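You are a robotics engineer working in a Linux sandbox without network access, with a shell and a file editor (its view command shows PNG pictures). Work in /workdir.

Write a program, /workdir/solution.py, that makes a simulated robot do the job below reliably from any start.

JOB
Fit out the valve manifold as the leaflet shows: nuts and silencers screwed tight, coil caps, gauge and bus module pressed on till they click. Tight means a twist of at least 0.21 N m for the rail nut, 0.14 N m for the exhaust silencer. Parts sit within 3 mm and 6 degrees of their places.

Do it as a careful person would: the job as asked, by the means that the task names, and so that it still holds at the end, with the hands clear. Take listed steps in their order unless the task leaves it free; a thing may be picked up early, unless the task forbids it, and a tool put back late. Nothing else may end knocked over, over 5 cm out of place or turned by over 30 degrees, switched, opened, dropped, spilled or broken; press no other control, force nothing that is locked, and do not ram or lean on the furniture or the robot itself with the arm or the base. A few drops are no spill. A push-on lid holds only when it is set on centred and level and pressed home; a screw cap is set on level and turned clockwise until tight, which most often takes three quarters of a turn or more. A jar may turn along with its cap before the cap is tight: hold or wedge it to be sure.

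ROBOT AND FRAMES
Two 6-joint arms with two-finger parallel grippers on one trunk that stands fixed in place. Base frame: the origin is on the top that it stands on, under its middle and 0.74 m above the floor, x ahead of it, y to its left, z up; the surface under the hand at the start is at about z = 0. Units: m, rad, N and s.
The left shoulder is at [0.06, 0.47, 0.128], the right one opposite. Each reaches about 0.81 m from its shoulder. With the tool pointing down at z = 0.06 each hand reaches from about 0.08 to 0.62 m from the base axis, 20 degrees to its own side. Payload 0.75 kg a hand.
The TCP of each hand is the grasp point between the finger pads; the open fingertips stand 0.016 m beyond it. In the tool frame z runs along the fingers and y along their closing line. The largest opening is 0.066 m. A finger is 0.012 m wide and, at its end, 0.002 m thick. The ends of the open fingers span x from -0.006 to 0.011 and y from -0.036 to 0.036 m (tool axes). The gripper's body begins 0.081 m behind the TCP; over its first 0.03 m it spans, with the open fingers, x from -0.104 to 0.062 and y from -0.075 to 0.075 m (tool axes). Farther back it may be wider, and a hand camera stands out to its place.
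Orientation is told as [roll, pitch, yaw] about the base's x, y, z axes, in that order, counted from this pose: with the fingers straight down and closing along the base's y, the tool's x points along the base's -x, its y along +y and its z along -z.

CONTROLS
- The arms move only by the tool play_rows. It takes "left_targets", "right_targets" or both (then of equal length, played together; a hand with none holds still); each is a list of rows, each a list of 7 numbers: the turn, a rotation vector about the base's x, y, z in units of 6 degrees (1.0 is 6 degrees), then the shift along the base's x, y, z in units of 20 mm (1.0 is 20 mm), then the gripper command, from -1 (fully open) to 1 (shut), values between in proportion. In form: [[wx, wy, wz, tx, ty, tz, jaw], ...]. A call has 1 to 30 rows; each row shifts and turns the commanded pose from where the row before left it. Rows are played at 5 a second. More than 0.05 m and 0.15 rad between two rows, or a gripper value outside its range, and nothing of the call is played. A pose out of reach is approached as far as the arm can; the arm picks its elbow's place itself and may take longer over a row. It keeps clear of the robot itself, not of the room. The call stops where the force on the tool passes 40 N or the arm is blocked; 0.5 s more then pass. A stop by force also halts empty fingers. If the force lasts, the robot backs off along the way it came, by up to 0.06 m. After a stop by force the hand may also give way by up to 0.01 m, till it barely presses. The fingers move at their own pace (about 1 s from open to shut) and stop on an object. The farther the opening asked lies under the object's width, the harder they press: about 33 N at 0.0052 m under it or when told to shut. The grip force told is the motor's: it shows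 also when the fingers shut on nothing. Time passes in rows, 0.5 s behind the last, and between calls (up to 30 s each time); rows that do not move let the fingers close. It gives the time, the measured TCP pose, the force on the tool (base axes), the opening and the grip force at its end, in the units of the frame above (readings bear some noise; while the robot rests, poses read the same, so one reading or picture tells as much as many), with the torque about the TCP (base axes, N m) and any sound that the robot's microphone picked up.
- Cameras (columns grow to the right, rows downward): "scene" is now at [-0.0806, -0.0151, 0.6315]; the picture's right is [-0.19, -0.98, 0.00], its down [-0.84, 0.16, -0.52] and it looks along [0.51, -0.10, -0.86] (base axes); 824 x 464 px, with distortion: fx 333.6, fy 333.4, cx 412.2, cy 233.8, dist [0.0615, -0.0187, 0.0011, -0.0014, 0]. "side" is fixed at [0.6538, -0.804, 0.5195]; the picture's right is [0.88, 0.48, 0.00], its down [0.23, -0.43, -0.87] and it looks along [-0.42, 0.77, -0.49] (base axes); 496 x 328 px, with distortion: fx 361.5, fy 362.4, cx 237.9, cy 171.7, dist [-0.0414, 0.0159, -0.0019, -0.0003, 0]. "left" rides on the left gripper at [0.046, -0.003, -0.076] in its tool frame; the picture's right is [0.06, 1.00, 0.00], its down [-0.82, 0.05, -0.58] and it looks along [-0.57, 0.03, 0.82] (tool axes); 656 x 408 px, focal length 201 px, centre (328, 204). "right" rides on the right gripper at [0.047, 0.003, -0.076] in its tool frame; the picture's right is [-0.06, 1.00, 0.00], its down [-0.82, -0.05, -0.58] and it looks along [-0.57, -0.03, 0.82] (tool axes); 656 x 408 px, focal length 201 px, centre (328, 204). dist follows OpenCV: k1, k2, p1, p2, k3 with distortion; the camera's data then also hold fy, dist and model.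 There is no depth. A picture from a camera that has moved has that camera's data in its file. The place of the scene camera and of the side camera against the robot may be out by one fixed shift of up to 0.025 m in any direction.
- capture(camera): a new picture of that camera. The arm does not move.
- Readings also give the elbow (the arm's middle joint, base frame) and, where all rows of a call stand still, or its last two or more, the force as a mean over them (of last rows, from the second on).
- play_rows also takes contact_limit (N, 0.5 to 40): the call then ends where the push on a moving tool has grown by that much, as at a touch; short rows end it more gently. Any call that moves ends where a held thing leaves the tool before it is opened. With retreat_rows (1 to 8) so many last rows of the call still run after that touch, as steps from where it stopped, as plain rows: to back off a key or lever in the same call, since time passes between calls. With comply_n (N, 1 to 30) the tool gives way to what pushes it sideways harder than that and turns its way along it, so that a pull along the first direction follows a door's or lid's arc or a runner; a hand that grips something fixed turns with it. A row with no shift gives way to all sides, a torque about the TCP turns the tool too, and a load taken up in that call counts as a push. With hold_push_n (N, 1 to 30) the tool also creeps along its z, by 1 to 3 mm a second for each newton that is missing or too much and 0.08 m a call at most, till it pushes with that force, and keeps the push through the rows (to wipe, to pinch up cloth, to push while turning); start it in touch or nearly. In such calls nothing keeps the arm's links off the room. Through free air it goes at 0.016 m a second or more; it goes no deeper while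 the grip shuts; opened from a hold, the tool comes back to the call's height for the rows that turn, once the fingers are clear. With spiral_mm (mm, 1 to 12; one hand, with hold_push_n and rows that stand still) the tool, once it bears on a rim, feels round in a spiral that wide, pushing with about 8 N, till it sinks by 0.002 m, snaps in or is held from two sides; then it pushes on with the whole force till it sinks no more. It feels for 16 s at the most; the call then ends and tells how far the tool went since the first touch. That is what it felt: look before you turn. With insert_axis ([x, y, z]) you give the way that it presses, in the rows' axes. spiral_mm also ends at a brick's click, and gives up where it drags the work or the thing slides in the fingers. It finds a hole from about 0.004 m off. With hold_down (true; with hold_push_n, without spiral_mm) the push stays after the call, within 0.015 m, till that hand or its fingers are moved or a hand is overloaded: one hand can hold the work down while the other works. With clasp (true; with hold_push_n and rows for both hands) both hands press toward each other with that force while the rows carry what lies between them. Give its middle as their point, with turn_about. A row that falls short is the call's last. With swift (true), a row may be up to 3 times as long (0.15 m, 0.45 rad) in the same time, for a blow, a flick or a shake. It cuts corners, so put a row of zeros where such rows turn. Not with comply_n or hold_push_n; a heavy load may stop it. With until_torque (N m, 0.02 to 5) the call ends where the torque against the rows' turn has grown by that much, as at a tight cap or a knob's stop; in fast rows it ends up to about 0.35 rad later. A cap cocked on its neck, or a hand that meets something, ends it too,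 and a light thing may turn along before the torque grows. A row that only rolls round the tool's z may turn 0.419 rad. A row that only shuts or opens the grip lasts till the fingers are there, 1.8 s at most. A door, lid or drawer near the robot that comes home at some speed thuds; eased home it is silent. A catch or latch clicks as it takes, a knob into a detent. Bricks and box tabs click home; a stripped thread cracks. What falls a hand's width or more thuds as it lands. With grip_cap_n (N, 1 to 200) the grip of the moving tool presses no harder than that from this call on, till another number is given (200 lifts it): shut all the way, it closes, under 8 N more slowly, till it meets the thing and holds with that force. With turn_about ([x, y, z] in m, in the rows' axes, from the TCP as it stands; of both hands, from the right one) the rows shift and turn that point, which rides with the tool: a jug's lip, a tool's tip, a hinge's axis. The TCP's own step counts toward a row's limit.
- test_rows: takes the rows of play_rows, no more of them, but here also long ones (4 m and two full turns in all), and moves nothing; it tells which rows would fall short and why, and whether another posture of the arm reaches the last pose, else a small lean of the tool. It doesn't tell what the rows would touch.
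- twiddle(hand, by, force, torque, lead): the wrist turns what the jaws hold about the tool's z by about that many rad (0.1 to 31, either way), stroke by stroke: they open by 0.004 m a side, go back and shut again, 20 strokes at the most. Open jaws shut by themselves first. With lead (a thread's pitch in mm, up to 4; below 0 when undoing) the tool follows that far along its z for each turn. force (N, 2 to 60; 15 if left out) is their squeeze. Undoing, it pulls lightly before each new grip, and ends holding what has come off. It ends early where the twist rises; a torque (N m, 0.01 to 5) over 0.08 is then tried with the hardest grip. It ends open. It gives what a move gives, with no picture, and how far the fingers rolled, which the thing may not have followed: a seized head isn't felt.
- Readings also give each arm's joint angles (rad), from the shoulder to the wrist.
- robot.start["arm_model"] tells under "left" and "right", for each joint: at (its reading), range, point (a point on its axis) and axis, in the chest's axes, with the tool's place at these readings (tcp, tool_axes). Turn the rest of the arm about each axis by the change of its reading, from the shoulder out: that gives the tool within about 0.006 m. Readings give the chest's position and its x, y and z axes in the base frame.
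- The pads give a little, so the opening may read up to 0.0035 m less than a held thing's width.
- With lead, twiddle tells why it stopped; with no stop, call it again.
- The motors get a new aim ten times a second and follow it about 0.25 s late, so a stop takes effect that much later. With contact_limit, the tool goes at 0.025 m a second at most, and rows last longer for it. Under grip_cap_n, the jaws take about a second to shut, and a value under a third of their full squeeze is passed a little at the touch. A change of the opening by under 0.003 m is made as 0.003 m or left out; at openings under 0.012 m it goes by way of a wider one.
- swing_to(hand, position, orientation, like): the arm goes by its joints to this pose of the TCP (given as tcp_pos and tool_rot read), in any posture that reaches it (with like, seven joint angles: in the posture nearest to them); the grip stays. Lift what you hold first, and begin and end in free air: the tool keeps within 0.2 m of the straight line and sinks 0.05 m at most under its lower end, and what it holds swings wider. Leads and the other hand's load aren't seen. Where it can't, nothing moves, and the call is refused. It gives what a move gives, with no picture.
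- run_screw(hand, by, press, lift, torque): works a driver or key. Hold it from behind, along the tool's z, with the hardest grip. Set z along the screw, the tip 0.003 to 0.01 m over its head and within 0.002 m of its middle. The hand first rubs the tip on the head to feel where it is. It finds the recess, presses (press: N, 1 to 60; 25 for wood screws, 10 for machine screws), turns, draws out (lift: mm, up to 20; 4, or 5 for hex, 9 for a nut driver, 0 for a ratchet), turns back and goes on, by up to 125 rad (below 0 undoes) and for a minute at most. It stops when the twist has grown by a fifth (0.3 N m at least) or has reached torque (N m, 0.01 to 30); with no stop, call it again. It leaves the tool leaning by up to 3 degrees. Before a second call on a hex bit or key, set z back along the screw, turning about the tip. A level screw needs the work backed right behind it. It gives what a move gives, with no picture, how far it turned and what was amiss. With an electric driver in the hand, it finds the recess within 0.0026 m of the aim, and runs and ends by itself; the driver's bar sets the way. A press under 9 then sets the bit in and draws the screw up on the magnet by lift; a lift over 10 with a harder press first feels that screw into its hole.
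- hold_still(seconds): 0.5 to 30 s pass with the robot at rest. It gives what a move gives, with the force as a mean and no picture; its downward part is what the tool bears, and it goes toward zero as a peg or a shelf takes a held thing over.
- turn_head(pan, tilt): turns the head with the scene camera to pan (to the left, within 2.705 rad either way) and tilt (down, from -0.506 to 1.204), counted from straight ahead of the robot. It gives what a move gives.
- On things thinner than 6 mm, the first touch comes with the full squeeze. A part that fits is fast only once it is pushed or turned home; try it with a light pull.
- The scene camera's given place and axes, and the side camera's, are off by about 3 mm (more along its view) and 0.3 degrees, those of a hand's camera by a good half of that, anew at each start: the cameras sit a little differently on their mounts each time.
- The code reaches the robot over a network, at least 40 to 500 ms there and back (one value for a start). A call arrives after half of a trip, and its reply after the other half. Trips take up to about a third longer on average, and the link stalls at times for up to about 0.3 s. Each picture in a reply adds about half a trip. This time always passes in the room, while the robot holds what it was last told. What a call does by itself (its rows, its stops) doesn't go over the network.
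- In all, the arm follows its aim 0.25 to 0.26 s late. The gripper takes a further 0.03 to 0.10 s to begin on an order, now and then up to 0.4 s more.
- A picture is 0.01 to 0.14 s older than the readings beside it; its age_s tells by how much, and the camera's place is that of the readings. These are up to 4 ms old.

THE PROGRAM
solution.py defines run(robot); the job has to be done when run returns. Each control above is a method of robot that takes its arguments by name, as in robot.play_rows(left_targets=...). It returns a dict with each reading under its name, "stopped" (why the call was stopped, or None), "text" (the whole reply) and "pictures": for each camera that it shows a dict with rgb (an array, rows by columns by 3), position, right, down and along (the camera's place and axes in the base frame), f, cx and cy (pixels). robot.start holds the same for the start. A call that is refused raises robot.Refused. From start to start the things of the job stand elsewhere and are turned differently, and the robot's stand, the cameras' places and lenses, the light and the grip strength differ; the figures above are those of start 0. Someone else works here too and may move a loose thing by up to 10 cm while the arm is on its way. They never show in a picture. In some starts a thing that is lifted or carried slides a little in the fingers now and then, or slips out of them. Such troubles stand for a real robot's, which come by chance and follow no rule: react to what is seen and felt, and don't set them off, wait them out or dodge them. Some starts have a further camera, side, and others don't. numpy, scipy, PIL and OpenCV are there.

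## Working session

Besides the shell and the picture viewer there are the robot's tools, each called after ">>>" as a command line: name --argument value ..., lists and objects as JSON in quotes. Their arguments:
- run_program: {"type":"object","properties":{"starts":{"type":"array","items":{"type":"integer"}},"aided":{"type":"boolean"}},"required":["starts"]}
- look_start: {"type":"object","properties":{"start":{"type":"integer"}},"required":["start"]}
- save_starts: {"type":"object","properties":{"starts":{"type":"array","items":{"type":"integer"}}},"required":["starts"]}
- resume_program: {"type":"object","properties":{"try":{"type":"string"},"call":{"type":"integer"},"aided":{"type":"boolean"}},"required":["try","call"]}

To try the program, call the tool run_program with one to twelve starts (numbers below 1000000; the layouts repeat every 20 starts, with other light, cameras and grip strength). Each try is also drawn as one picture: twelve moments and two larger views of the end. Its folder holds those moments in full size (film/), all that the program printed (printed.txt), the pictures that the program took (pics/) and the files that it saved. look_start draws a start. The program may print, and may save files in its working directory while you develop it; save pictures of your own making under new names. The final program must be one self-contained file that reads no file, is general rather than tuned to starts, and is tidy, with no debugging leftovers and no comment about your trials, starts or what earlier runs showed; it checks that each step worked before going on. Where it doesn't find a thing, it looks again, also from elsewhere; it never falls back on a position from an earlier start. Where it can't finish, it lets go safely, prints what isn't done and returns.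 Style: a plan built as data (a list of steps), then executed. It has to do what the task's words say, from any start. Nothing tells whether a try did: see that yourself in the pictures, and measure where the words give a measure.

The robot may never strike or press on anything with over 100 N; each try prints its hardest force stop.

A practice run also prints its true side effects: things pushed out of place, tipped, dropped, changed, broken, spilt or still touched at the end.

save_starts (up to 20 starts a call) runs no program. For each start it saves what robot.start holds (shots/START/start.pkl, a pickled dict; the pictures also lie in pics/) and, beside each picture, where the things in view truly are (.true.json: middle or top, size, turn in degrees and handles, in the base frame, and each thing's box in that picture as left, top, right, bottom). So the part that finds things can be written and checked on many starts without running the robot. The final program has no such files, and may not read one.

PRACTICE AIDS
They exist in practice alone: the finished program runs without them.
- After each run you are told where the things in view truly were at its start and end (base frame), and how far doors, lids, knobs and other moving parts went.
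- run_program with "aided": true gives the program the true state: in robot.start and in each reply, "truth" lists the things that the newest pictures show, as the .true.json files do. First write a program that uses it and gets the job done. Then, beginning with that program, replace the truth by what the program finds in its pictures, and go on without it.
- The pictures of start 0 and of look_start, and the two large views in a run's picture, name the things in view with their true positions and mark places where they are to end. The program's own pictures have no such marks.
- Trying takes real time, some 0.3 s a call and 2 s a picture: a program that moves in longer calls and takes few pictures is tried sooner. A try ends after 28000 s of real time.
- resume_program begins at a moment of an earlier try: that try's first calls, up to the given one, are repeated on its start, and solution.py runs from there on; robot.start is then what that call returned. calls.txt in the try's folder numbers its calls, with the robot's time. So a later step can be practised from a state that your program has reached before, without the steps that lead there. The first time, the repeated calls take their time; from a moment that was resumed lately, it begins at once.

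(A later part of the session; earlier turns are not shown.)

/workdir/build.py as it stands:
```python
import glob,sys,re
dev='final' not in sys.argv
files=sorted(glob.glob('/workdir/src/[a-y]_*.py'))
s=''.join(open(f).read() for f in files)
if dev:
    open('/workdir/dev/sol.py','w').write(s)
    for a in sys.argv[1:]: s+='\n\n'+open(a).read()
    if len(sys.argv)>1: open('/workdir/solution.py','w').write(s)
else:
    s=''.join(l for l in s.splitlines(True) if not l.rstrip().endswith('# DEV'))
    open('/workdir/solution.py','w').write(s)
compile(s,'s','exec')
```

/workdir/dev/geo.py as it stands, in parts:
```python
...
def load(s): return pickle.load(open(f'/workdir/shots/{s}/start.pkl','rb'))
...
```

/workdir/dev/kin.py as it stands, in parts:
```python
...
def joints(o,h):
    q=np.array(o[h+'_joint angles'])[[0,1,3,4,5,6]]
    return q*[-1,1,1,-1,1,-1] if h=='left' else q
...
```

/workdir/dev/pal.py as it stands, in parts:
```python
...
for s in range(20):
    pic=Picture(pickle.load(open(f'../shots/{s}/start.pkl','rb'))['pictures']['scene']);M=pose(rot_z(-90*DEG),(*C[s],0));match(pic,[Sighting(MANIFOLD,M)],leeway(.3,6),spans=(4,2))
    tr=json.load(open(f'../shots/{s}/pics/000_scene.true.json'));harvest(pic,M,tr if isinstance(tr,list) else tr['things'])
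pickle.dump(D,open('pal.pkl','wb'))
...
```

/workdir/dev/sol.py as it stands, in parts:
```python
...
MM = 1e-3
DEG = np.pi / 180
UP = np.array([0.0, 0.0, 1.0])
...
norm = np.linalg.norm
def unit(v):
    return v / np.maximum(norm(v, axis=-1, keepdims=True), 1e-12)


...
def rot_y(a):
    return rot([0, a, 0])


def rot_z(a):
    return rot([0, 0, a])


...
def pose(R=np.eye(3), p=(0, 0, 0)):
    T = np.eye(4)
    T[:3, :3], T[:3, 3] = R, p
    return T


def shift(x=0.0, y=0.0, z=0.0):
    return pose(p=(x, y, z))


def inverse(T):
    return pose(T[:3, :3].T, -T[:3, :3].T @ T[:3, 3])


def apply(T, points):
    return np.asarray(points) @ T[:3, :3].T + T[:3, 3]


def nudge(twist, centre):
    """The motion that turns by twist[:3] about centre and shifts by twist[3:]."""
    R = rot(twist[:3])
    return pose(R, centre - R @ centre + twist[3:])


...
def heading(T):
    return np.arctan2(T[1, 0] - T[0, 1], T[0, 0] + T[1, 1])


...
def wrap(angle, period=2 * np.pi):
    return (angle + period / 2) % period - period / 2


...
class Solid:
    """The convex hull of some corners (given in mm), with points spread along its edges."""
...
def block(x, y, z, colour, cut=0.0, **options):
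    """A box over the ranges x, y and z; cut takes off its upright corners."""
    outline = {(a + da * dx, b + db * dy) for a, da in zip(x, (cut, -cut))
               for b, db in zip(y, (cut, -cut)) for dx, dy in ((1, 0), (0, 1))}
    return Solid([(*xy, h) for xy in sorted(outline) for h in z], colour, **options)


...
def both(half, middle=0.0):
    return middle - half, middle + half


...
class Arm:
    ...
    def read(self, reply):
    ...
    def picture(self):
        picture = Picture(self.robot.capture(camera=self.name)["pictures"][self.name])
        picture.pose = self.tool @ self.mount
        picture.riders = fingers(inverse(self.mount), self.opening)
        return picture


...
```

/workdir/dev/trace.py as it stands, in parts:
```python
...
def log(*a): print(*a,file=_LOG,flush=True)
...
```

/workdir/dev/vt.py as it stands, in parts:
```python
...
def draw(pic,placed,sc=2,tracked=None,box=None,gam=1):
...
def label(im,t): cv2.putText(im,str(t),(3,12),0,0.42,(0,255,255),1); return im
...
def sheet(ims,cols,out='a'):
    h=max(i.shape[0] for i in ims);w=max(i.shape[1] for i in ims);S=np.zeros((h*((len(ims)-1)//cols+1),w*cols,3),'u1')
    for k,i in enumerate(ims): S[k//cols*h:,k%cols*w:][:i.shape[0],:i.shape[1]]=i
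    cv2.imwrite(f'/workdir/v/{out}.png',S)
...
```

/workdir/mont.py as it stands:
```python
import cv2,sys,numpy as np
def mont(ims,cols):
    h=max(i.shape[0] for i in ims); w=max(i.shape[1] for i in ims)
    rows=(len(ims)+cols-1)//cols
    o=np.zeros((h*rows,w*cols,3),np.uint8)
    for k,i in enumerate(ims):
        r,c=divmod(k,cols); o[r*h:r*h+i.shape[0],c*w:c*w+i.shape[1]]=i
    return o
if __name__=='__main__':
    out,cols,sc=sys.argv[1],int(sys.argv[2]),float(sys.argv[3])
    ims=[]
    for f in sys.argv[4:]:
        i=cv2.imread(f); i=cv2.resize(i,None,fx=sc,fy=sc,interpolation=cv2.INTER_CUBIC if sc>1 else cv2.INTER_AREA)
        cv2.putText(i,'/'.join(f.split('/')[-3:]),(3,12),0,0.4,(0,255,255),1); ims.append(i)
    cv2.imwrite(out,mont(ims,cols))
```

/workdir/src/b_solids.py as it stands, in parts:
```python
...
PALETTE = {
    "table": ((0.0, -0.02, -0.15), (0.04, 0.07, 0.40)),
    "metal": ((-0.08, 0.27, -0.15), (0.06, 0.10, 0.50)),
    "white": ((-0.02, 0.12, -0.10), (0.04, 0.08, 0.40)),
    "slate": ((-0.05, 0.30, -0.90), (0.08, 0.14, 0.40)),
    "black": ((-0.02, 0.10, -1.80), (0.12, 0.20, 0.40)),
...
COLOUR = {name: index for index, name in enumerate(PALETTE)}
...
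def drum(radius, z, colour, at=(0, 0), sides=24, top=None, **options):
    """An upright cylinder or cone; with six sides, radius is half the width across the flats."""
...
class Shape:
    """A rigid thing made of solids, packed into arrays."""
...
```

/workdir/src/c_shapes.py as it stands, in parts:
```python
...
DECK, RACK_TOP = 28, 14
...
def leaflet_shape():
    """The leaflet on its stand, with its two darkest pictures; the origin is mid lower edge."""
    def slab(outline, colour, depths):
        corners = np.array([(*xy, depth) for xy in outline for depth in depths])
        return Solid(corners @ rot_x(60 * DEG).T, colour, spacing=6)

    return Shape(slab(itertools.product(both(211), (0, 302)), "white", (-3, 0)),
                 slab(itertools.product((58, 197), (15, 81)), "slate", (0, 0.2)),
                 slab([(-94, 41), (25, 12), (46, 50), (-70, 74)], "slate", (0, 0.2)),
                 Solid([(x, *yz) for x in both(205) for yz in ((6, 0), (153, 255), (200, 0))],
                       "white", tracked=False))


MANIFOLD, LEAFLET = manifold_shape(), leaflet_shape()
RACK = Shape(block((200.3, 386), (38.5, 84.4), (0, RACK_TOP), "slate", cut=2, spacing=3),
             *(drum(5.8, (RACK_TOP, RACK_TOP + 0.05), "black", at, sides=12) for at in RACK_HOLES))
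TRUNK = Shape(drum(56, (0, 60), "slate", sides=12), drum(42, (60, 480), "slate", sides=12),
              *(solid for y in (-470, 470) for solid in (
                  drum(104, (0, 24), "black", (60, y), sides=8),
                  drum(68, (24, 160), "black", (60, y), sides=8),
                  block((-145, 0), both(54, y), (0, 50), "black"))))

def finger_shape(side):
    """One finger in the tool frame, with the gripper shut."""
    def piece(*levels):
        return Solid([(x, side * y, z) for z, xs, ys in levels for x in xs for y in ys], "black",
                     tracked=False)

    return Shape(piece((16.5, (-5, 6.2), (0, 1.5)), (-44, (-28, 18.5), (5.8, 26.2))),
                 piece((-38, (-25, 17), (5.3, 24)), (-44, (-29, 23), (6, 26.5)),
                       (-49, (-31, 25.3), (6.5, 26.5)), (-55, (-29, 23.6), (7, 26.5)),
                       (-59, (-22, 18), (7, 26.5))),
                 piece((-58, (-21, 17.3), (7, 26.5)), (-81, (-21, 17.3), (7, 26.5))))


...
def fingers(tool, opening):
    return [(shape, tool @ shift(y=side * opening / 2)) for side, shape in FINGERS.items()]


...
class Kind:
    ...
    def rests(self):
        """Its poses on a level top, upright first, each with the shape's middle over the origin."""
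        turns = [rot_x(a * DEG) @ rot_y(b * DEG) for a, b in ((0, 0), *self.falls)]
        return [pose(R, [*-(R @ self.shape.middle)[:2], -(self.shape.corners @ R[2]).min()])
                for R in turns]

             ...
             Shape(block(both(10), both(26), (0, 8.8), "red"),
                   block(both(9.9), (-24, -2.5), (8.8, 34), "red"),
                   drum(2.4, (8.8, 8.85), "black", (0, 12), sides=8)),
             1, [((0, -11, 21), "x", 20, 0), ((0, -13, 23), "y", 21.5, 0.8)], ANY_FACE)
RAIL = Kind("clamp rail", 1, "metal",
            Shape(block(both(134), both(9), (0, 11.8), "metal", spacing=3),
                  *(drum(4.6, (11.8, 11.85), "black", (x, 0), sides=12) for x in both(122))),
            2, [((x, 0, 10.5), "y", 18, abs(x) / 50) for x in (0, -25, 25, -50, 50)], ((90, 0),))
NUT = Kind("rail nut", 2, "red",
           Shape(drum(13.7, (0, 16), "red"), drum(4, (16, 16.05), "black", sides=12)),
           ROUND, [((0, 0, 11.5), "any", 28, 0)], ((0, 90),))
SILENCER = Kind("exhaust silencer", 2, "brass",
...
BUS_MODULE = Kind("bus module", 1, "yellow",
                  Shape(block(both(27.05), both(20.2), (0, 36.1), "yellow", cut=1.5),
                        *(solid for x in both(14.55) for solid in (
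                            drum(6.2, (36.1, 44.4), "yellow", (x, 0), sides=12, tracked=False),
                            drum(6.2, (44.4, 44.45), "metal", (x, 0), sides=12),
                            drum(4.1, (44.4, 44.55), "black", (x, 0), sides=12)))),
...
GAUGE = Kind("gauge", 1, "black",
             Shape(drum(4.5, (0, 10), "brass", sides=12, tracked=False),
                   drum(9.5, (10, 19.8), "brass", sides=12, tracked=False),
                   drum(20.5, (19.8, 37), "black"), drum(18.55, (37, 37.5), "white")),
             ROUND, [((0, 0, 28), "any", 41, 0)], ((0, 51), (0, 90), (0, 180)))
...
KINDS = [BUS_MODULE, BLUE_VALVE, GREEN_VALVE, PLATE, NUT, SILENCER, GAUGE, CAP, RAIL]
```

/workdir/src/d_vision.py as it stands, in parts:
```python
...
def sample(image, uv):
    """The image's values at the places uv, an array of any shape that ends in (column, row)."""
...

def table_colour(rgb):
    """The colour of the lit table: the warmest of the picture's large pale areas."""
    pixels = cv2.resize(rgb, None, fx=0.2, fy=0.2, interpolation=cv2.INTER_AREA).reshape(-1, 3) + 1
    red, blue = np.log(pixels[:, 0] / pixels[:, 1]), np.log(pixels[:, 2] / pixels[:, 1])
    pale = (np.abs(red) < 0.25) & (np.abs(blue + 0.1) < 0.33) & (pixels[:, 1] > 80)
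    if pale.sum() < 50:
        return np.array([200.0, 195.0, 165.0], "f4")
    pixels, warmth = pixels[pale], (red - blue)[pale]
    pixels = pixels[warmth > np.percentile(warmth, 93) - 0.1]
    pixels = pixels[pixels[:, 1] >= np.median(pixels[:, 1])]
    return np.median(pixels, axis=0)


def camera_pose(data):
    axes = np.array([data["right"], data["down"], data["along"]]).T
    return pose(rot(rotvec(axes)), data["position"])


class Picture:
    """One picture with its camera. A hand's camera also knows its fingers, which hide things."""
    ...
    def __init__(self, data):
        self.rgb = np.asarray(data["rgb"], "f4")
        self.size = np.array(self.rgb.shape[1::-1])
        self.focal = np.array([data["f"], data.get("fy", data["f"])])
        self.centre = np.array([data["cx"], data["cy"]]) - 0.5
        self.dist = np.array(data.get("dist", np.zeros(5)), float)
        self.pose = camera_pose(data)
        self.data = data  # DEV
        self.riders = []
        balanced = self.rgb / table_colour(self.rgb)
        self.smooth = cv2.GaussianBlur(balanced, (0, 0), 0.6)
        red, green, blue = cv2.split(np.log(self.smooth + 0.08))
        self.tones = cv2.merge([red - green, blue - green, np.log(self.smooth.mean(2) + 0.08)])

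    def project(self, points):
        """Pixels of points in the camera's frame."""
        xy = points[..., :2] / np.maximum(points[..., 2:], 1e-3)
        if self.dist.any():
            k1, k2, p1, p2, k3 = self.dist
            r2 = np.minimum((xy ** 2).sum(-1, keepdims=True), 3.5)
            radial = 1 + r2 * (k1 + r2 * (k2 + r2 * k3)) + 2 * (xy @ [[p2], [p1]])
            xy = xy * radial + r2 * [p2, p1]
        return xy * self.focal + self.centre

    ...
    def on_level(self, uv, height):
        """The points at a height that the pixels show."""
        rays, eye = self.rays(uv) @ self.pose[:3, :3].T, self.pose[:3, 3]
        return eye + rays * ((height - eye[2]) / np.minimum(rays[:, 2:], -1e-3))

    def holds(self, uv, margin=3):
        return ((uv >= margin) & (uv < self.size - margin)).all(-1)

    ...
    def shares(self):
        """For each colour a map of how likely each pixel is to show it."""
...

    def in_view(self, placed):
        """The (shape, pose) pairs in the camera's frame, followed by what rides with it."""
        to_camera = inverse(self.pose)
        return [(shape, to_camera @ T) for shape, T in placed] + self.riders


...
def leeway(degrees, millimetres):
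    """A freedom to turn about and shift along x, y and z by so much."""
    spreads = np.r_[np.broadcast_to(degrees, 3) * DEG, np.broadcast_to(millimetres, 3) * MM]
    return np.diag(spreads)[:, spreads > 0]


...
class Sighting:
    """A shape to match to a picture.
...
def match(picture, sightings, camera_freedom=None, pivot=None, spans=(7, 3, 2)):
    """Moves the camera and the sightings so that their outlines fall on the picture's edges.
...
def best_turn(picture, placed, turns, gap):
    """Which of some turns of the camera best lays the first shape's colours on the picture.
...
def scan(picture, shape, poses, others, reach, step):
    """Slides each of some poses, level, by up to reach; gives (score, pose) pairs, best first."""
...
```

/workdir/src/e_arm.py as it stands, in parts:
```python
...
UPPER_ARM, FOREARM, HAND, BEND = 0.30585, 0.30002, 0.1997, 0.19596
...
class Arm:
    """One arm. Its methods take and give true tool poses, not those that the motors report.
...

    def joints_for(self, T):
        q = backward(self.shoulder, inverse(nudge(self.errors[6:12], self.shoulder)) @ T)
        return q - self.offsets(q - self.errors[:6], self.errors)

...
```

```bash
cd /workdir && python - <<'E'
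import re
s=open('src/b_solids.py').read()
i,j=s.index('    "table": (('),s.index('}\nCOLOUR')
s=s[:i]+'''    "table": ((0.0, -0.02, -0.2), (0.035, 0.045, 0.33)),
    "metal": ((-0.055, 0.12, -0.3), (0.04, 0.06, 0.42)),
    "white": ((-0.03, 0.055, -0.2), (0.04, 0.065, 0.33)),
    "slate": ((-0.04, 0.1, -0.85), (0.05, 0.11, 0.33)),
    "black": ((-0.03, -0.03, -1.7), (0.11, 0.22, 0.45)),
    "red": ((1.15, -0.05, -0.9), (0.42, 0.22, 0.4)),
    "blue": ((-0.55, 0.62, -0.8), (0.33, 0.18, 0.4)),
    "green": ((-0.8, -0.55, -1.0), (0.33, 0.28, 0.45)),
    "brass": ((0.17, -0.8, -0.6), (0.07, 0.36, 0.4)),
    "yellow": ((0.11, -0.95, -0.3), (0.07, 0.42, 0.4)),
'''+s[j:]
open('src/b_solids.py','w').write(s)
s=open('src/c_shapes.py').read()
s=s.replace('''(8.8, 34), "red"),
                   drum(2.4, (8.8, 8.85), "black", (0, 12), sides=8)),''','''(8.8, 34), "red")),''')
s=s.replace('''"red",
           Shape(drum(13.7, (0, 16), "red"), drum(4, (16, 16.05), "black", sides=12)),''','''"red", Shape(drum(13.7, (0, 16), "red")),''')
open('src/c_shapes.py','w').write(s)
s=open('src/d_vision.py').read()
i,j=s.index('def table_colour'),s.index('def camera_pose')
s=s[:i]+s[j:]
s=s.replace("self.rgb / table_colour(self.rgb)","self.rgb / self.table_colour()")
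s=s.replace('''    def project(self''','''    def table_colour(self):
        """The colour of the lit table: the warmest of the large pale areas before the robot."""
        uv = np.mgrid[2:self.size[0]:6, 2:self.size[1]:6].reshape(2, -1).T
        pixels = sample(cv2.blur(self.rgb, (5, 5)), uv) + 1
        red, blue = np.log(pixels[:, 0] / pixels[:, 1]), np.log(pixels[:, 2] / pixels[:, 1])
        pale = (np.abs(red) < 0.25) & (np.abs(blue + 0.1) < 0.33) & (pixels[:, 1] > 70)
        near = pale & (np.abs(self.on_level(uv, 0)[:, :2] - [0.25, 0]) < [0.35, 0.5]).all(1)
        chosen = near if near.sum() > 300 else pale
        if chosen.sum() < 30:
            return np.array([200.0, 195.0, 170.0], "f4")
        pixels, warmth = pixels[chosen], (red - blue)[chosen]
        pixels = pixels[warmth > np.percentile(warmth, 93) - 0.08]
        return np.median(pixels[pixels[:, 1] >= np.median(pixels[:, 1])], axis=0)

    def project(self''')
s=s.replace('''    def in_view(self''','''    def cover(self, placed, colours=PALETTE):
        """A mask of the pixels taken by those solids of the placed shapes that have the colours."""
        mask = np.zeros(self.size[::-1], "u1")
        wanted = [COLOUR[name] for name in colours]
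        for shape, T in self.in_view(placed):
            for solid in shape.solids:
                corners = apply(T, solid.corners)
                if solid.colour in wanted and corners[:, 2].max() > 0.02:
                    uv = np.rint(self.project(corners)).clip(-30000, 30000).astype("i4")
                    cv2.fillConvexPoly(mask, cv2.convexHull(uv), 1)
        return cv2.dilate(mask, np.ones((5, 5), "u1")) > 0

    def behind_or_before(self, shape, T, placed, slack=0.03):
        """Those placed shapes that may overlap a shape in the picture."""
        def cone(shape, T, slack=0.0):
            ray = apply(T, shape.middle) - self.pose[:3, 3]
            sine = (shape.radius + slack) / norm(ray)
            return unit(ray), np.arcsin(sine) if sine < 1 else np.pi

        axis, width = cone(shape, T, slack)
        return [other for other in placed for ray, spread in [cone(*other)]
                if np.arccos(np.clip(axis @ ray, -1, 1)) < width + spread]

    def in_view(self''')
open('src/d_vision.py','w').write(s)
E
cat > src/f_search.py <<'E'


# ------------------------------------------------------------------------------------ searching

NO_TURN = np.eye(3, dtype="f4")[None]
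CELL = 2.5 * MM
LOOKALIKES = {"black": ("black", "slate"), "metal": ("metal", "slate", "white", "black"),
              "brass": ("brass", "yellow"), "yellow": ("brass", "yellow")}


def find_manifold(picture):
    """The manifold's pose in a picture of the whole table, or None."""
    poses = [pose(rot_z(-90 * DEG), (x, y, 0))
             for x in np.arange(0.2, 0.5, 0.08) for y in np.arange(-0.24, 0.25, 0.08)]
    poses = [T @ pose(rot_z(angle * DEG)) for angle in range(-6, 7, 2)
             for _, T in scan(picture, MANIFOLD, poses, [], 0.044, 0.004)[:3]]
    best = scan(picture, MANIFOLD, poses, [], 0.01, 0.002)[0][1]
    sighting = Sighting(MANIFOLD, best, leeway((0, 0, 2), (10, 10, 0)))
    match(picture, [sighting], leeway(0.3, 6), spans=(3, 2))
    return sighting.pose if sighting.support > 0.6 else None


def find_leaflet(picture, manifold):
    """The pose of the leaflet, which stands behind the manifold."""
    poses = [manifold @ pose(rot_z(angle * DEG), (x, 0.235, 0))
             for x in np.arange(-0.24, 0.25, 0.06) for angle in (-6, -2, 2, 6)]
    best = scan(picture, LEAFLET, poses, [], 0.04, 0.005)[0][1]
    sighting = Sighting(LEAFLET, best, leeway((0, 0, 3), (8, 8, 0)))
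    match(picture, [sighting], spans=(4, 2))
    return sighting.pose


def refine(picture, shape, T, others, freedom):
    """Matches one shape to a picture; gives how well it fits, from 0 to 1, and its pose."""
    sighting = Sighting(shape, T, freedom)
    match(picture, [sighting] + [Sighting(*other, trust=0) for other in others], spans=(4, 2))
    colours, _ = best_turn(picture, [(shape, sighting.pose)] + others, NO_TURN, 1.6)
    shown = sighting.extent / (sighting.extent + 1.5)
    return shown * np.sqrt(colours * sighting.support), sighting.pose


ON_LEVEL = leeway((0.3, 0.3, 8), (5, 5, 0.4))


def spun(T, shape, angle):
    """A pose turned about the upright through its shape's middle."""
    return nudge(np.r_[UP * angle, 0, 0, 0], apply(T, shape.middle)) @ T


def best_fit(picture, shape, poses, others, reach):
    """The best fit of a shape that lies within reach of one of some rough poses."""
    others = picture.behind_or_before(shape, poses[0], others)
    fine = 2.5 * MM / shape.radius
    fits = []
    for _, rough in scan(picture, shape, poses, others, reach, 3 * MM)[:2]:
        nearby = [spun(rough, shape, k * fine) for k in (0, -1, 1)]
        T = scan(picture, shape, nearby, others, 4.5 * MM, 1.5 * MM)[0][1]
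        fits.append(refine(picture, shape, T, others, ON_LEVEL))
    return max(fits, key=lambda fit: fit[0])


def patches(picture, kind, manifold, placed):
    """Yields places on the table that show a kind's colour for no known reason, clearest first.

    Each comes as a pose; for the rail it also tells the direction.
    """
    leaflet = [pair for pair in placed if pair[0] is LEAFLET]
    alike = LOOKALIKES.get(kind.colour, [kind.colour])
    known = picture.cover(placed, alike) | picture.cover(leaflet)
    odd = ((picture.shares[COLOUR[kind.colour]] > 0.8) & ~known).astype("f4")
    x, y = np.meshgrid(np.arange(-0.64, 0.64, CELL), np.arange(-0.40, 0.38, CELL))
    ground = np.stack([x, y, DECK * MM * ((np.abs(x) < 0.145) & (np.abs(y) < 0.073))], -1)
    seen = apply(inverse(picture.pose) @ manifold, ground * [1, 1, 0] + kind.shape.middle * UP)
    uv = picture.project(seen)
    plan = sample(odd, uv) * picture.holds(uv) * (seen[..., 2] > 0.02)
    size = max(3, round(0.8 * (kind.shape.high - kind.shape.low)[:2].min() / CELL))
    if kind is RAIL:
        angles = np.arange(0, 180, 3) * DEG
        along, across = np.meshgrid(*[np.arange(-54, 55)] * 2)
        bars = [(np.abs(across * np.cos(a) - along * np.sin(a)) < 3) & (np.hypot(along, across) < 54)
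                for a in angles]
        layers = (cv2.filter2D(plan, -1, bar.astype("f4") / bar.sum()) for bar in bars)
    else:
        angles, layers = [0], [cv2.blur(plan, (size, size))]
    density, direction = np.zeros_like(plan), np.zeros_like(plan)
    for angle, layer in zip(angles, layers):
        direction[layer > density], density = angle, np.maximum(density, layer)
    density = cv2.GaussianBlur(density, (0, 0), 1.5)
    for _ in range(3 * kind.count + 6):
        row, column = np.unravel_index(density.argmax(), density.shape)
        if density[row, column] < 0.16:
            return
        cv2.circle(density, (int(column), int(row)), 9, 0, -1)
        yield manifold @ pose(rot_z(direction[row, column]), ground[row, column] * [1, 1, 0])


def identify(picture, kind, spot, others, fallen):
    """The best fit of a kind of part at a spot, either upright or fallen over."""
    if kind is RAIL:
        steps = [pose(rot_z(angle * DEG)) @ shift(x)
                 for x in (0, -0.04, 0.04, -0.08, 0.08) for angle in (0, -2.5, 2.5)]
    else:
        steps = [pose(rot_z(angle * DEG)) for angle in range(0, 360 // (1 if fallen else kind.folds), 15)]
    rests = kind.rests[1:] if fallen else kind.rests[:1]
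    poses = [spot @ step @ rest for rest in rests for step in steps]
    return best_fit(picture, kind.shape, poses, others, 0.021)
E
python build.py; cd dev; cat > t14.py <<'E'
from vt import *
import sys
ims=[]
for s in map(int,sys.argv[1:]):
    t0=time.time();pic=Picture(pickle.load(open(f'../shots/{s}/start.pkl','rb'))['pictures']['scene']);M=find_manifold(pic);L=find_leaflet(pic,M)
    tr=json.load(open(f'../shots/{s}/pics/000_scene.true.json'));tr=tr if isinstance(tr,list) else tr['things']
    placed=[(MANIFOLD,M),(RACK,M),(LEAFLET,L),(TRUNK,np.eye(4))];out=f'{s} {time.time()-t0:.1f}s:'
    for k in KINDS:
        c=[]
        for spot in patches(pic,k,M,placed):
            if any(norm(spot[:3,3]-T[:3,3])<k.shape.radius and q>.7 for q,T in c): continue
            c.append(identify(pic,k,spot,placed,False))
        c.sort(key=lambda x:-x[0]);u=[]
        for q,T in c:
            if all(norm(T[:3,3]-U[:3,3])>k.shape.radius for _,U in u): u.append((q,T))
        out+=' | '+k.name.split()[0][:3]
        for n,(q,T) in enumerate(u[:k.count+1]):
            m=[t for t in tr if t['name']==k.name and norm((t['centre']-T[:3,3])[:2])<.022]
            f='' if k in(GAUGE,BUS_MODULE) else 'X' if not m else '' if k.folds==24 or abs(wrap(heading(T)-m[0]['yaw']*DEG,2*np.pi/k.folds))<.2 else 'y'
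            out+=(' %d%s' if n<k.count else ' (%d%s)')%(q*100,f)
            if n<k.count and q>.4: placed.append((k.shape,T))
        if len(u)<k.count: out+=' --'
    print(out,'%.1fs'%(time.time()-t0),flush=True)
    ims.append(label(draw(pic,placed,1),s))
sheet(ims[:4],2,'a' if s<10 else 'b')
E
python t14.py 0 1 2 3 4 5 6 7 8 9 > o1 & python t14.py 10 11 12 13 14 15 16 17 18 19 > o2; wait; cat o1 o2
```

```text
0 10.1s: | bus 85 | blu 72 61 56 (40X) | gre 0y 0y | bla 71 (50X) | rai 85 82 | exh 87 77 (21X) | gau 22 (22) | coi 55X 51X 48X 47X 47X (43X) | cla 90 20.6s
1 10.9s: | bus 70 | blu 67 66 0y (0X) | gre 88 82 | bla 70 (43X) | rai 83 31 | exh 92 55X (51X) | gau 16 (14) | coi 51X 49X 47X 46X 44X (43X) | cla 89 21.4s
2 10.2s: | bus 80 | blu 74 66 62X (49X) | gre 85 74 | bla 85 (0X) | rai 0 0 (0X) | exh 89 89 (57X) | gau 21 (17) | coi 86 86 86y 53X 49X (47X) | cla -- 21.5s
3 9.7s: | bus 83 | blu 75 67 0y (0X) | gre 87 75 | bla 72 (49X) | rai 77 72 (0X) | exh 91 89 (48X) | gau 17 (16) | coi 89 89 88 52X 52X (47X) | cla 76 19.8s
4 11.6s: | bus 66 | blu 80 66 33X (0X) | gre 84 84 | bla 79 (38X) | rai 82 79 | exh 85 84 (44X) | gau 12 (9) | coi 49X 45X 40X 40X 39X (33X) | cla 75 23.2s
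5 9.4s: | bus 80 | blu 73 73 68 (54X) | gre 87 75 (38X) | bla 81 (50X) | rai 85 82 | exh 36X 23X (15X) | gau 8 (7) | coi 35X 17X 16X 16X 15X (15X) | cla 74 20.2s
6 10.6s: | bus 68 | blu 74 69 69 (0X) | gre 87 79 | bla 82 (59X) | rai 82 75 | exh 91 44X (39X) | gau 13 (8) | coi 26X 19X 18X 15X 15X (14X) | cla 74 23.0s
7 10.0s: | bus 81 | blu 73 68 66 (44X) | gre 81 76 | bla 78 (56X) | rai 84 55 (0X) | exh 89 87 (51X) | gau 17 (13) | coi 54X 48X 46X 42X 41X (39X) | cla 77 22.4s
8 10.8s: | bus 70 | blu 73 54 33X (31X) | gre 90 0y | bla 81 (56X) | rai 82 70 | exh 88 84 (73X) | gau 20 (17) | coi 83 83 80 59X 53X (52X) | cla 68 28.4s
9 10.8s: | bus 60 | blu 77 76 74 (50X) | gre 86 83 | bla 75 (53X) | rai 81 80 | exh 86 46X (46X) | gau 16 (14) | coi 87 59X 55X 42X 42X (41X) | cla 77 22.6s
10 9.5s: | bus -- | blu 75 73 72 (0X) | gre 79 0y | bla 85 (36X) | rai 84 0 (0) | exh 87 38X (0) | gau 12 (10) | coi 27X 24X 21X 20X 17X (14X) | cla 76 18.2s
11 10.3s: | bus 54 | blu 47X 43 14X (0y) | gre 84 0X | bla 74 (39X) | rai 61 0 (0) | exh 88 86 (64X) | gau 10 (9) | coi 39X 38X 36X 26X 25X (25X) | cla 76 23.8s
12 10.6s: | bus 75 | blu 78 77 74 (45X) | gre 79 72 | bla 42X (39X) | rai 80 0X (0X) | exh 89 51X (47X) | gau 90 (31) | coi 90 88 85 83 52X (41X) | cla 86 23.1s
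13 9.5s: | bus 77 | blu 74 71 25X (22X) | gre 89 86 | bla 82 (53X) | rai 81 79 | exh 90 48X (47X) | gau 23 (16) | coi 87 84 52X 47X 47X (41X) | cla 81 22.0s
14 10.2s: | bus 82 | blu 75 69 59 (0X) | gre 86 72 | bla 81 (49X) | rai 85 83 | exh 87 84 (20X) | gau 13 (12) | coi 53X 48X 44X 39X 38X (35X) | cla 73 22.9s
15 10.5s: | bus 68 | blu 74 56 35X (0) | gre 77 68 | bla 76 (0X) | rai 0 0 (0X) | exh 82 80 (54X) | gau 28 (22) | coi 88 87 55X 53X 48X (46X) | cla 76 23.8s
16 9.7s: | bus 72 | blu 71 71 69 (64X) | gre 81 75 | bla 69 (43X) | rai 82 81 | exh 86 79 (45X) | gau 14 (8) | coi 27X 23X 21X 21X 19X (19X) | cla 78 26.6s
17 11.2s: | bus 80 | blu 73 65 0X (0X) | gre 90 84 | bla 74 (45X) | rai 84 0 (0X) | exh 89 75 (35X) | gau 14 (13) | coi 90 89 88 53X 52X (45X) | cla 76 21.8s
18 9.5s: | bus 88 | blu 81 75 72 (25X) | gre 86 0y | bla 45X (37X) | rai 81 6X | exh 89 42X (38X) | gau 16 (15) | coi 54X 53X 52X 50X 46X (41X) | cla 75 19.0s
19 11.4s: | bus 85 | blu 75 72 68 (19X) | gre 85 83 | bla 80 (48X) | rai 85 0 (0) | exh 88 20X (0) | gau 79 (23) | coi 93 92 92 90 74X (53X) | cla -- 22.6s
```

View /workdir/v/a.png

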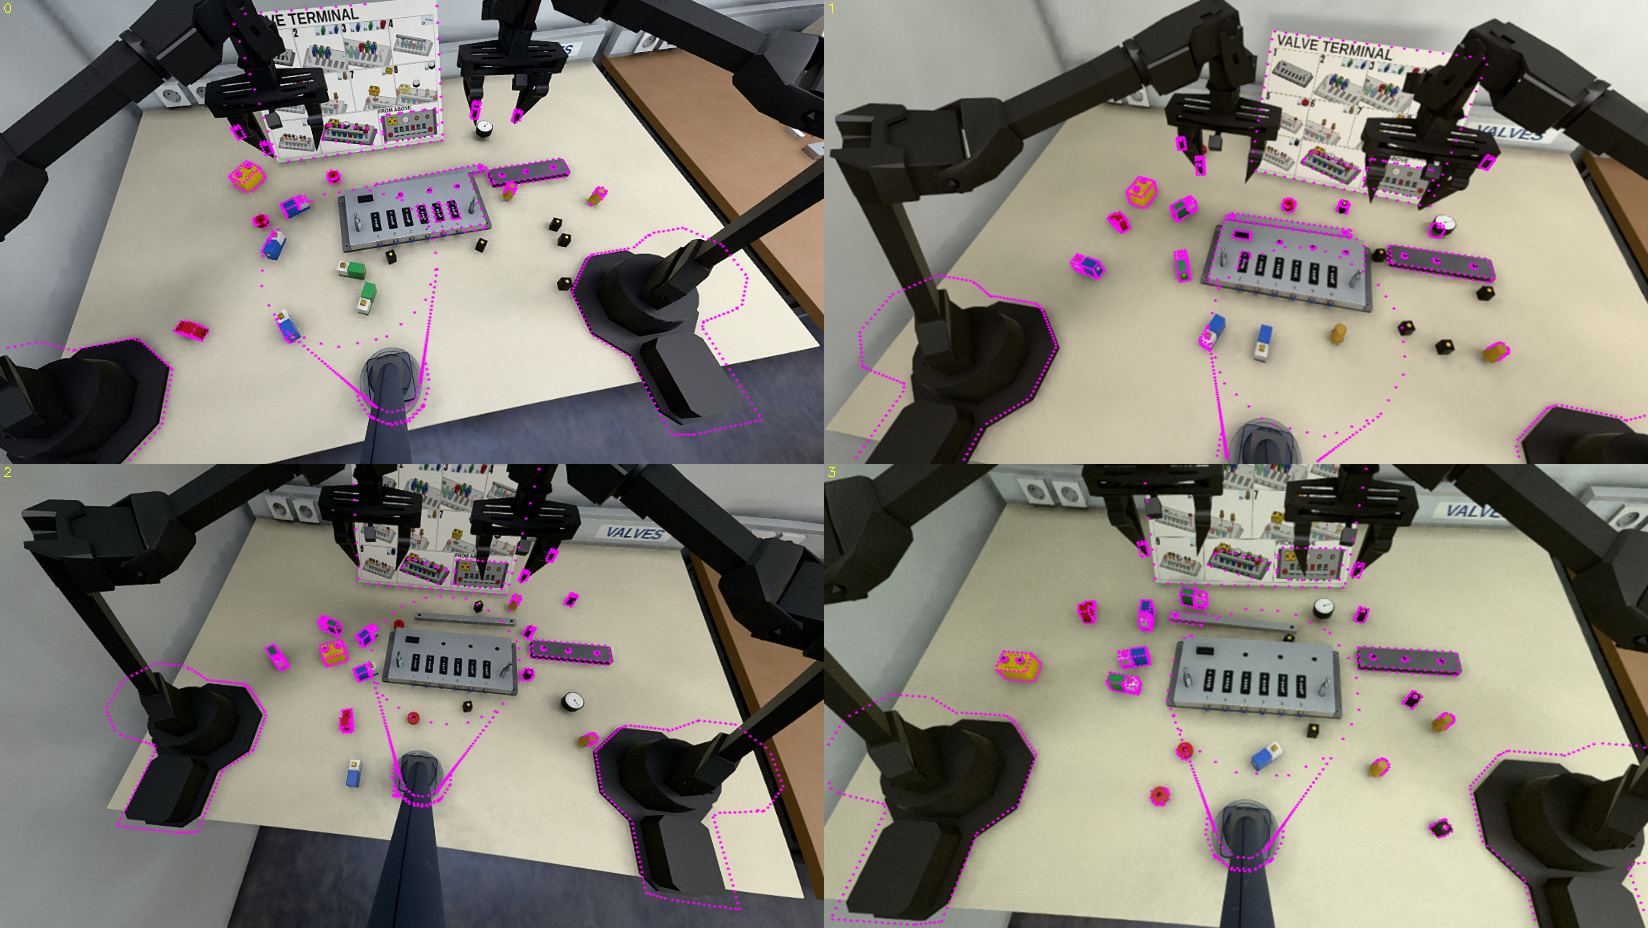

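```bash
cd /workdir && python - <<'E'
s=open('src/c_shapes.py').read()
i,j=s.index('TRUNK = '),s.index('def finger_shape')
s=s[:i]+'''TRUNK = Shape(drum(52, (0, 35), "slate", sides=12), drum(36, (35, 130), "slate", sides=12),
              Solid([(x - z / 5, y, z) for x in both(20, 24) for y in both(20) for z in (130, 500)],
                    "slate"),
              *(solid for y in (-470, 470) for solid in (
                  drum(104, (0, 22), "black", (60, y), sides=8),
                  drum(68, (22, 85), "black", (60, y), sides=8),
                  block((-142, 0), both(52, y), (0, 50), "black"))))
# The arm's links, each with z along it from its own joint; the hand's is in the tool frame.
LINKS = [Shape(block(both(35), both(55), (-45, 80), "black"),
               block(both(20), both(22), (80, 270), "black"),
               block((-28, 85), both(55), (262, 330), "black")),
         Shape(block(both(28), both(55), (-25, 70), "black"),
               block(both(32), both(32), (70, 330), "black")),
         Shape(block((-40, 72), both(75), (-125, -79), "black"),
               block((-45, 60), both(36), (-215, -125), "black"))]


'''+s[j:]
open('src/c_shapes.py','w').write(s)
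s=open('src/e_arm.py').read()
s=s.replace('''    def joints_for(self''','''    def body(self):
        """The arm's shapes with their poses."""
        q = self.joints + self.errors[:6]
        upper = pose(rot_z(q[0]) @ rot_y(q[1]), self.shoulder)
        fore = upper @ pose(rot_y(q[2]), UPPER_ARM * rot_y(BEND)[:, 2])
        return list(zip(LINKS, (upper, fore, self.tool))) + fingers(self.tool, self.opening)

    def joints_for(self''')
open('src/e_arm.py','w').write(s)
s=open('src/f_search.py').read()
s=s.replace('''    poses = [T @ pose(rot_z(angle * DEG)) for angle in range(-6, 7, 2)
             for _, T in scan(picture, MANIFOLD, poses, [], 0.044, 0.004)[:3]]
''','''    rough = scan(picture, MANIFOLD, poses, [], 0.044, 0.004)[:3]
    poses = [T @ pose(rot_z(angle * DEG)) for _, T in rough for angle in range(-6, 7, 2)]
''')
s=s.replace("[cv2.blur(plan, (size, size))]","[cv2.blur(plan, (size, size)) - 0.8 * cv2.blur(plan, (33, 33))]")
open('src/f_search.py','w').write(s)
s=open('dev/t14.py').read()
s=s.replace("t0=time.time();pic=Picture(pickle.load(open(f'../shots/{s}/start.pkl','rb'))['pictures']['scene'])","t0=time.time();R=type('R',(),{});R.start=pickle.load(open(f'../shots/{s}/start.pkl','rb'));pic=Picture(R.start['pictures']['scene'])").replace("(TRUNK,np.eye(4))];","(TRUNK,np.eye(4))]+Arm(R,'left').body()+Arm(R,'right').body();")
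s=s.replace("sheet(ims[:4]","""    if s==0:
        side=Picture(R.start['pictures']['side']);ims.append(draw(side,placed,1.4))
sheet(ims[:4]""")
open('dev/t14.py','w').write(s)
E
python build.py; cd dev; export OMP_NUM_THREADS=1 OPENBLAS_NUM_THREADS=1; python t14.py 0 1 2 3 4 5 6 7 8 9 > o1 & python t14.py 10 11 12 13 14 15 16 17 18 19 > o2; wait; cat o1 o2
```

```text
0 2.7s: | bus 85 | blu 73 73 69 (31X) | gre 88 84 | bla 71 (47X) | rai 85 82 | exh 87 77 | gau 89 (29) | coi 92 91 90 89 85 (43X) | cla 90 15.2s
1 3.0s: | bus 70 | blu 70 67 66 (25X) | gre 88 82 | bla 70 (44X) | rai 83 0 | exh 92 90 (55X) | gau 87 (30) | coi 87 86 86 83 75X (72) | cla 89 12.8s
2 2.1s: | bus 80 | blu 73 71 49X (0X) | gre 85 74 | bla 85 (56X) | rai 78 57 | exh 89 89 (56X) | gau 95 (31) | coi 87 86 86 86y 85 (55X) | cla 72 9.3s
3 1.9s: | bus 83 | blu 75 68 44X (25X) | gre 87 74 | bla 72 (39X) | rai 80 76 | exh 91 89 (56X) | gau 93 (51) | coi 89 89 88 88 76y (74X) | cla 71 10.4s
4 2.2s: | bus 65 (0) | blu 80 66 64 (52X) | gre 84 84 | bla 77 (38X) | rai 81 77 | exh 84 44X (44X) | gau 32 (27) | coi 88 87 85 84 67X (55X) | cla 75 12.5s
5 2.7s: | bus 80 | blu 73 73 67 (25X) | gre 87 75 (38X) | bla 81 (50X) | rai 85 82 | exh 90 86 (36X) | gau 92 (27) | coi 93 93 93 91 89 (58X) | cla 76 11.5s
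6 2.7s: | bus 68 (18) | blu 74 70 69 (53X) | gre 88 79 | bla 82 (48X) | rai 82 79 | exh 91 87 (44X) | gau 34 (29) | coi 91 88 87 83 75 (52X) | cla 74 14.4s
7 2.2s: | bus 81 | blu 73 68 60 (0X) | gre 81 76 | bla 77 (47X) | rai 84 77 | exh 89 87 (51X) | gau 92 (27) | coi 89 86 86 85y 80 (58X) | cla 77 12.7s
8 2.5s: | bus 70 (21) | blu 73 73 70 (26X) | gre 90 82 | bla 81 (53X) | rai 82 70 | exh 88 84 (73X) | gau 88 (15) | coi 83 83 82 80 79 (74X) | cla 68 15.7s
9 2.3s: | bus 59 (21) | blu 77 76 74 (67X) | gre 86 83 | bla 75 (53X) | rai 81 80 | exh 87 86 (47X) | gau 92 (30) | coi 90 89 89 87 78y (56X) | cla 77 12.1s
10 3.2s: | bus -- | blu 74 72 56X (52) | gre 90 70 | bla 85 (42X) | rai 85 84 | exh 87 87 (38X) | gau 92 (32) | coi 92 91 91 88 84 (68X) | cla 76 15.6s
11 3.0s: | bus 63 (21) | blu 72 72 66 (36X) | gre 84 80 | bla 74 (57X) | rai 78 69 | exh 88 86 (65X) | gau 25 (24) | coi 87 83 80 79 79y (50X) | cla 76 15.4s
12 2.4s: | bus 76 | blu 78 77 74 (0X) | gre 79 72 | bla 69 (42X) | rai 82 80 | exh 89 76 (51X) | gau 90 (31) | coi 90 88 87 85 83 (59X) | cla 80 13.2s
13 2.1s: | bus 77 | blu 76 73 71 (24X) | gre 89 86 | bla 82 (39X) | rai 81 80 | exh 90 66 (48X) | gau 87 (23) | coi 87 87 86 85 85 (66X) | cla 76 10.9s
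14 2.3s: | bus 82 | blu 75 73 69 (28X) | gre 86 76y (0X) | bla 81 (50X) | rai 85 83 | exh 89 84 (20X) | gau 93 (40) | coi 89 88y 88 87 86 (63X) | cla 73 13.5s
15 2.1s: | bus 75 | blu 72 68 65 (26X) | gre 77 68 | bla 75 (62X) | rai 70 70 | exh 86 80 (54X) | gau 17 (17) | coi 90 88 88 87 87 (62X) | cla 76 14.2s
16 3.1s: | bus 72 | blu 71 71 69 (0X) | gre 81 74 | bla 69 (43X) | rai 82 81 | exh 86 79 (49X) | gau 91 (33) | coi 92 90 90y 88 86 (0X) | cla 77 12.5s
17 2.1s: | bus 79 | blu 73 70 65 (30X) | gre 91 84 | bla 86 (58X) | rai 84 79 | exh 89 75 (35X) | gau 86 (30) | coi 91 90 89 88 83 (62X) | cla 78 11.9s
18 2.4s: | bus 87 | blu 81 75 72 (26X) | gre 86 83 | bla 45X (37X) | rai 81 0X | exh 88 78 (50X) | gau 87 (34) | coi 90 90 87 86 85 (70X) | cla 75 10.7s
19 2.4s: | bus 84 | blu 75 72 68 (28X) | gre 85 83 | bla 80 (48X) | rai 85 79 | exh 88 82 (20X) | gau 79 (25) | coi 93 92 92 90 88 (74X) | cla 83 12.1s
```

View /workdir/v/a.png

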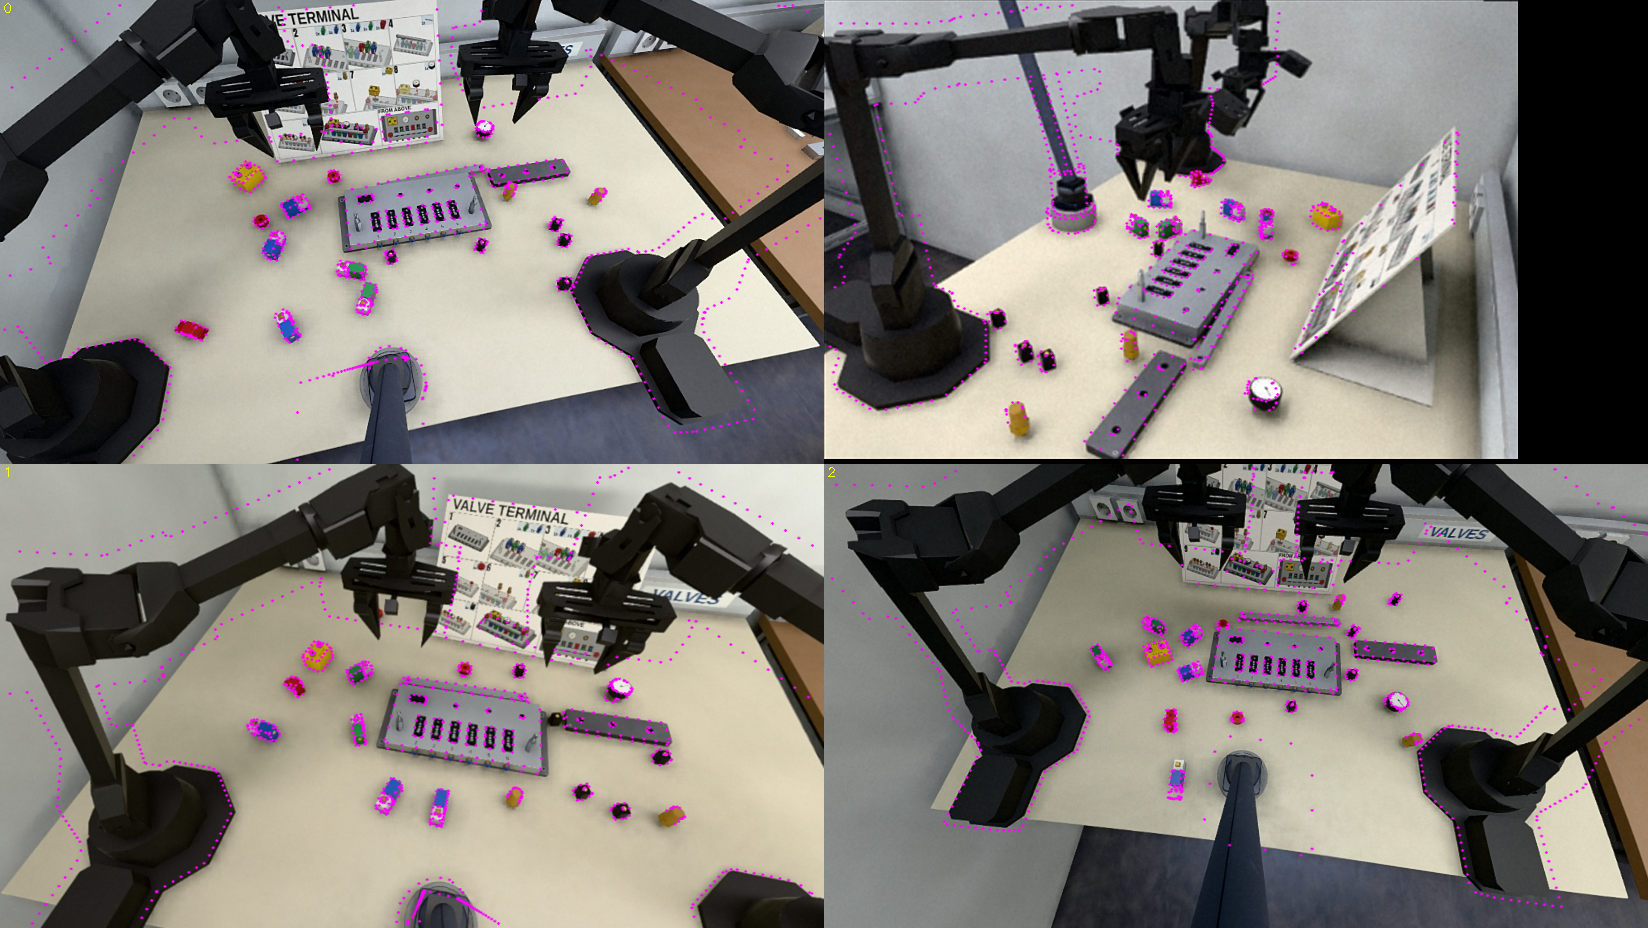

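```bash
cd /workdir && python - <<'E'
s=open('src/c_shapes.py').read()
s=s.replace('''        """Its poses on a level top, upright first, each with the shape's middle over the origin."""
''','''        """Its poses on a level top, upright first, with its main colour over the origin."""
        main = np.mean([s.middle for s in self.shape.solids if s.colour == COLOUR[self.colour]][:1], 0)
''').replace("-(R @ self.shape.middle)[:2]","-(R @ main)[:2]").replace("np.mean([s.middle for s in self.shape.solids if s.colour == COLOUR[self.colour]][:1], 0)","next(s.middle for s in self.shape.solids if s.colour == COLOUR[self.colour])")
s=s.replace('drum(36, (35, 130), "slate", sides=12)','drum(34, (35, 95), "slate", sides=12)').replace("(x - z / 5, y, z) for x in both(20, 24) for y in both(20) for z in (130, 500)","(x - z / 4, y, z) for x in both(17, 16) for y in both(17) for z in (95, 500)")
open('src/c_shapes.py','w').write(s)
s=open('src/f_search.py').read()
s=s.replace("poses, others, 0.021)","poses, others, 0.03 if kind is GAUGE else 0.021)")
open('src/f_search.py','w').write(s)
E
python build.py; cd dev; python - <<'E'
from vt import *
for s in(2,22):
    L=pickle.load(open(f'../runs/005_start{s}/log.pkl','rb'))
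    for e in [e for e in L[30:46] if e[0]=='move']:
        q=kin.joints(e[4],'left');c=kin.ik('left',e[2],-1)
        print(s,q[:3],c[:3],'back y %.3f'%(0.47+.3*np.sin(q[1])*np.sin(q[0])),e[4]['left_contact_force'],str(e[4]['stopped'])[:70])
E
```

```text
2 [ 0.59 -0.46  2.52] [ 0.58 -0.45  2.55] back y 0.396 [12.0, 6.0, -2.2] None
2 [-0.41 -0.43  2.5 ] [-0.4 -0.4  2.5] back y 0.520 [-7.3, 4.3, -1.7] None
2 [-1.06 -0.59  2.59] [-1.68 -0.75  2.71] back y 0.615 [7.7, -9.4, -1.3] None
2 [-0.78 -0.69  2.59] [-0.48 -0.46  2.28] back y 0.605 [-7.8, 4.2, -4.8] None
2 [-0.01 -0.69  2.25] [ 0.   -0.39  1.89] back y 0.472 [-7.1, -1.0, -8.1] None
2 [-1.69 -0.1   2.12] [-1.41 -0.16  2.01] back y 0.501 [1.6, 11.4, -0.6] None
2 [-1.54  0.11  2.16] [-1.46 -0.09  2.22] back y 0.438 [-0.5, 12.3, 0.1] None
2 [-1.65  0.32  1.83] [-1.76  0.41  1.53] back y 0.376 [1.0, 13.0, -0.2] None
2 [-1.43 -0.13  2.51] [-1.46 -0.01  2.12] back y 0.509 [2.3, -13.4, -3.6] None
22 [ 0.6  -0.45  2.53] [ 0.58 -0.45  2.55] back y 0.396 [12.3, 5.6, -1.6] None
22 [-0.41 -0.43  2.5 ] [-0.4 -0.4  2.5] back y 0.520 [-9.0, 5.0, -1.7] None
22 [-1.06 -0.58  2.59] [-1.68 -0.75  2.71] back y 0.615 [6.9, -8.3, -1.6] None
22 [-0.78 -0.69  2.59] [-0.48 -0.46  2.28] back y 0.604 [-4.6, 7.8, -3.6] None
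22 [-0.02 -0.69  2.25] [ 0.   -0.39  1.89] back y 0.474 [-4.0, -2.4, -8.3] None
22 [-1.69 -0.11  2.13] [-1.41 -0.16  2.01] back y 0.502 [2.5, 12.4, 0.3] None
22 [-1.56  0.11  2.15] [-1.46 -0.09  2.22] back y 0.436 [0.4, 12.9, 0.9] None
22 [-1.66  0.32  1.82] [-1.76  0.41  1.53] back y 0.376 [2.2, 14.9, -0.3] None
22 [-1.44 -0.12  2.5 ] [-1.46 -0.01  2.12] back y 0.506 [0.8, -13.3, -4.2] None
```

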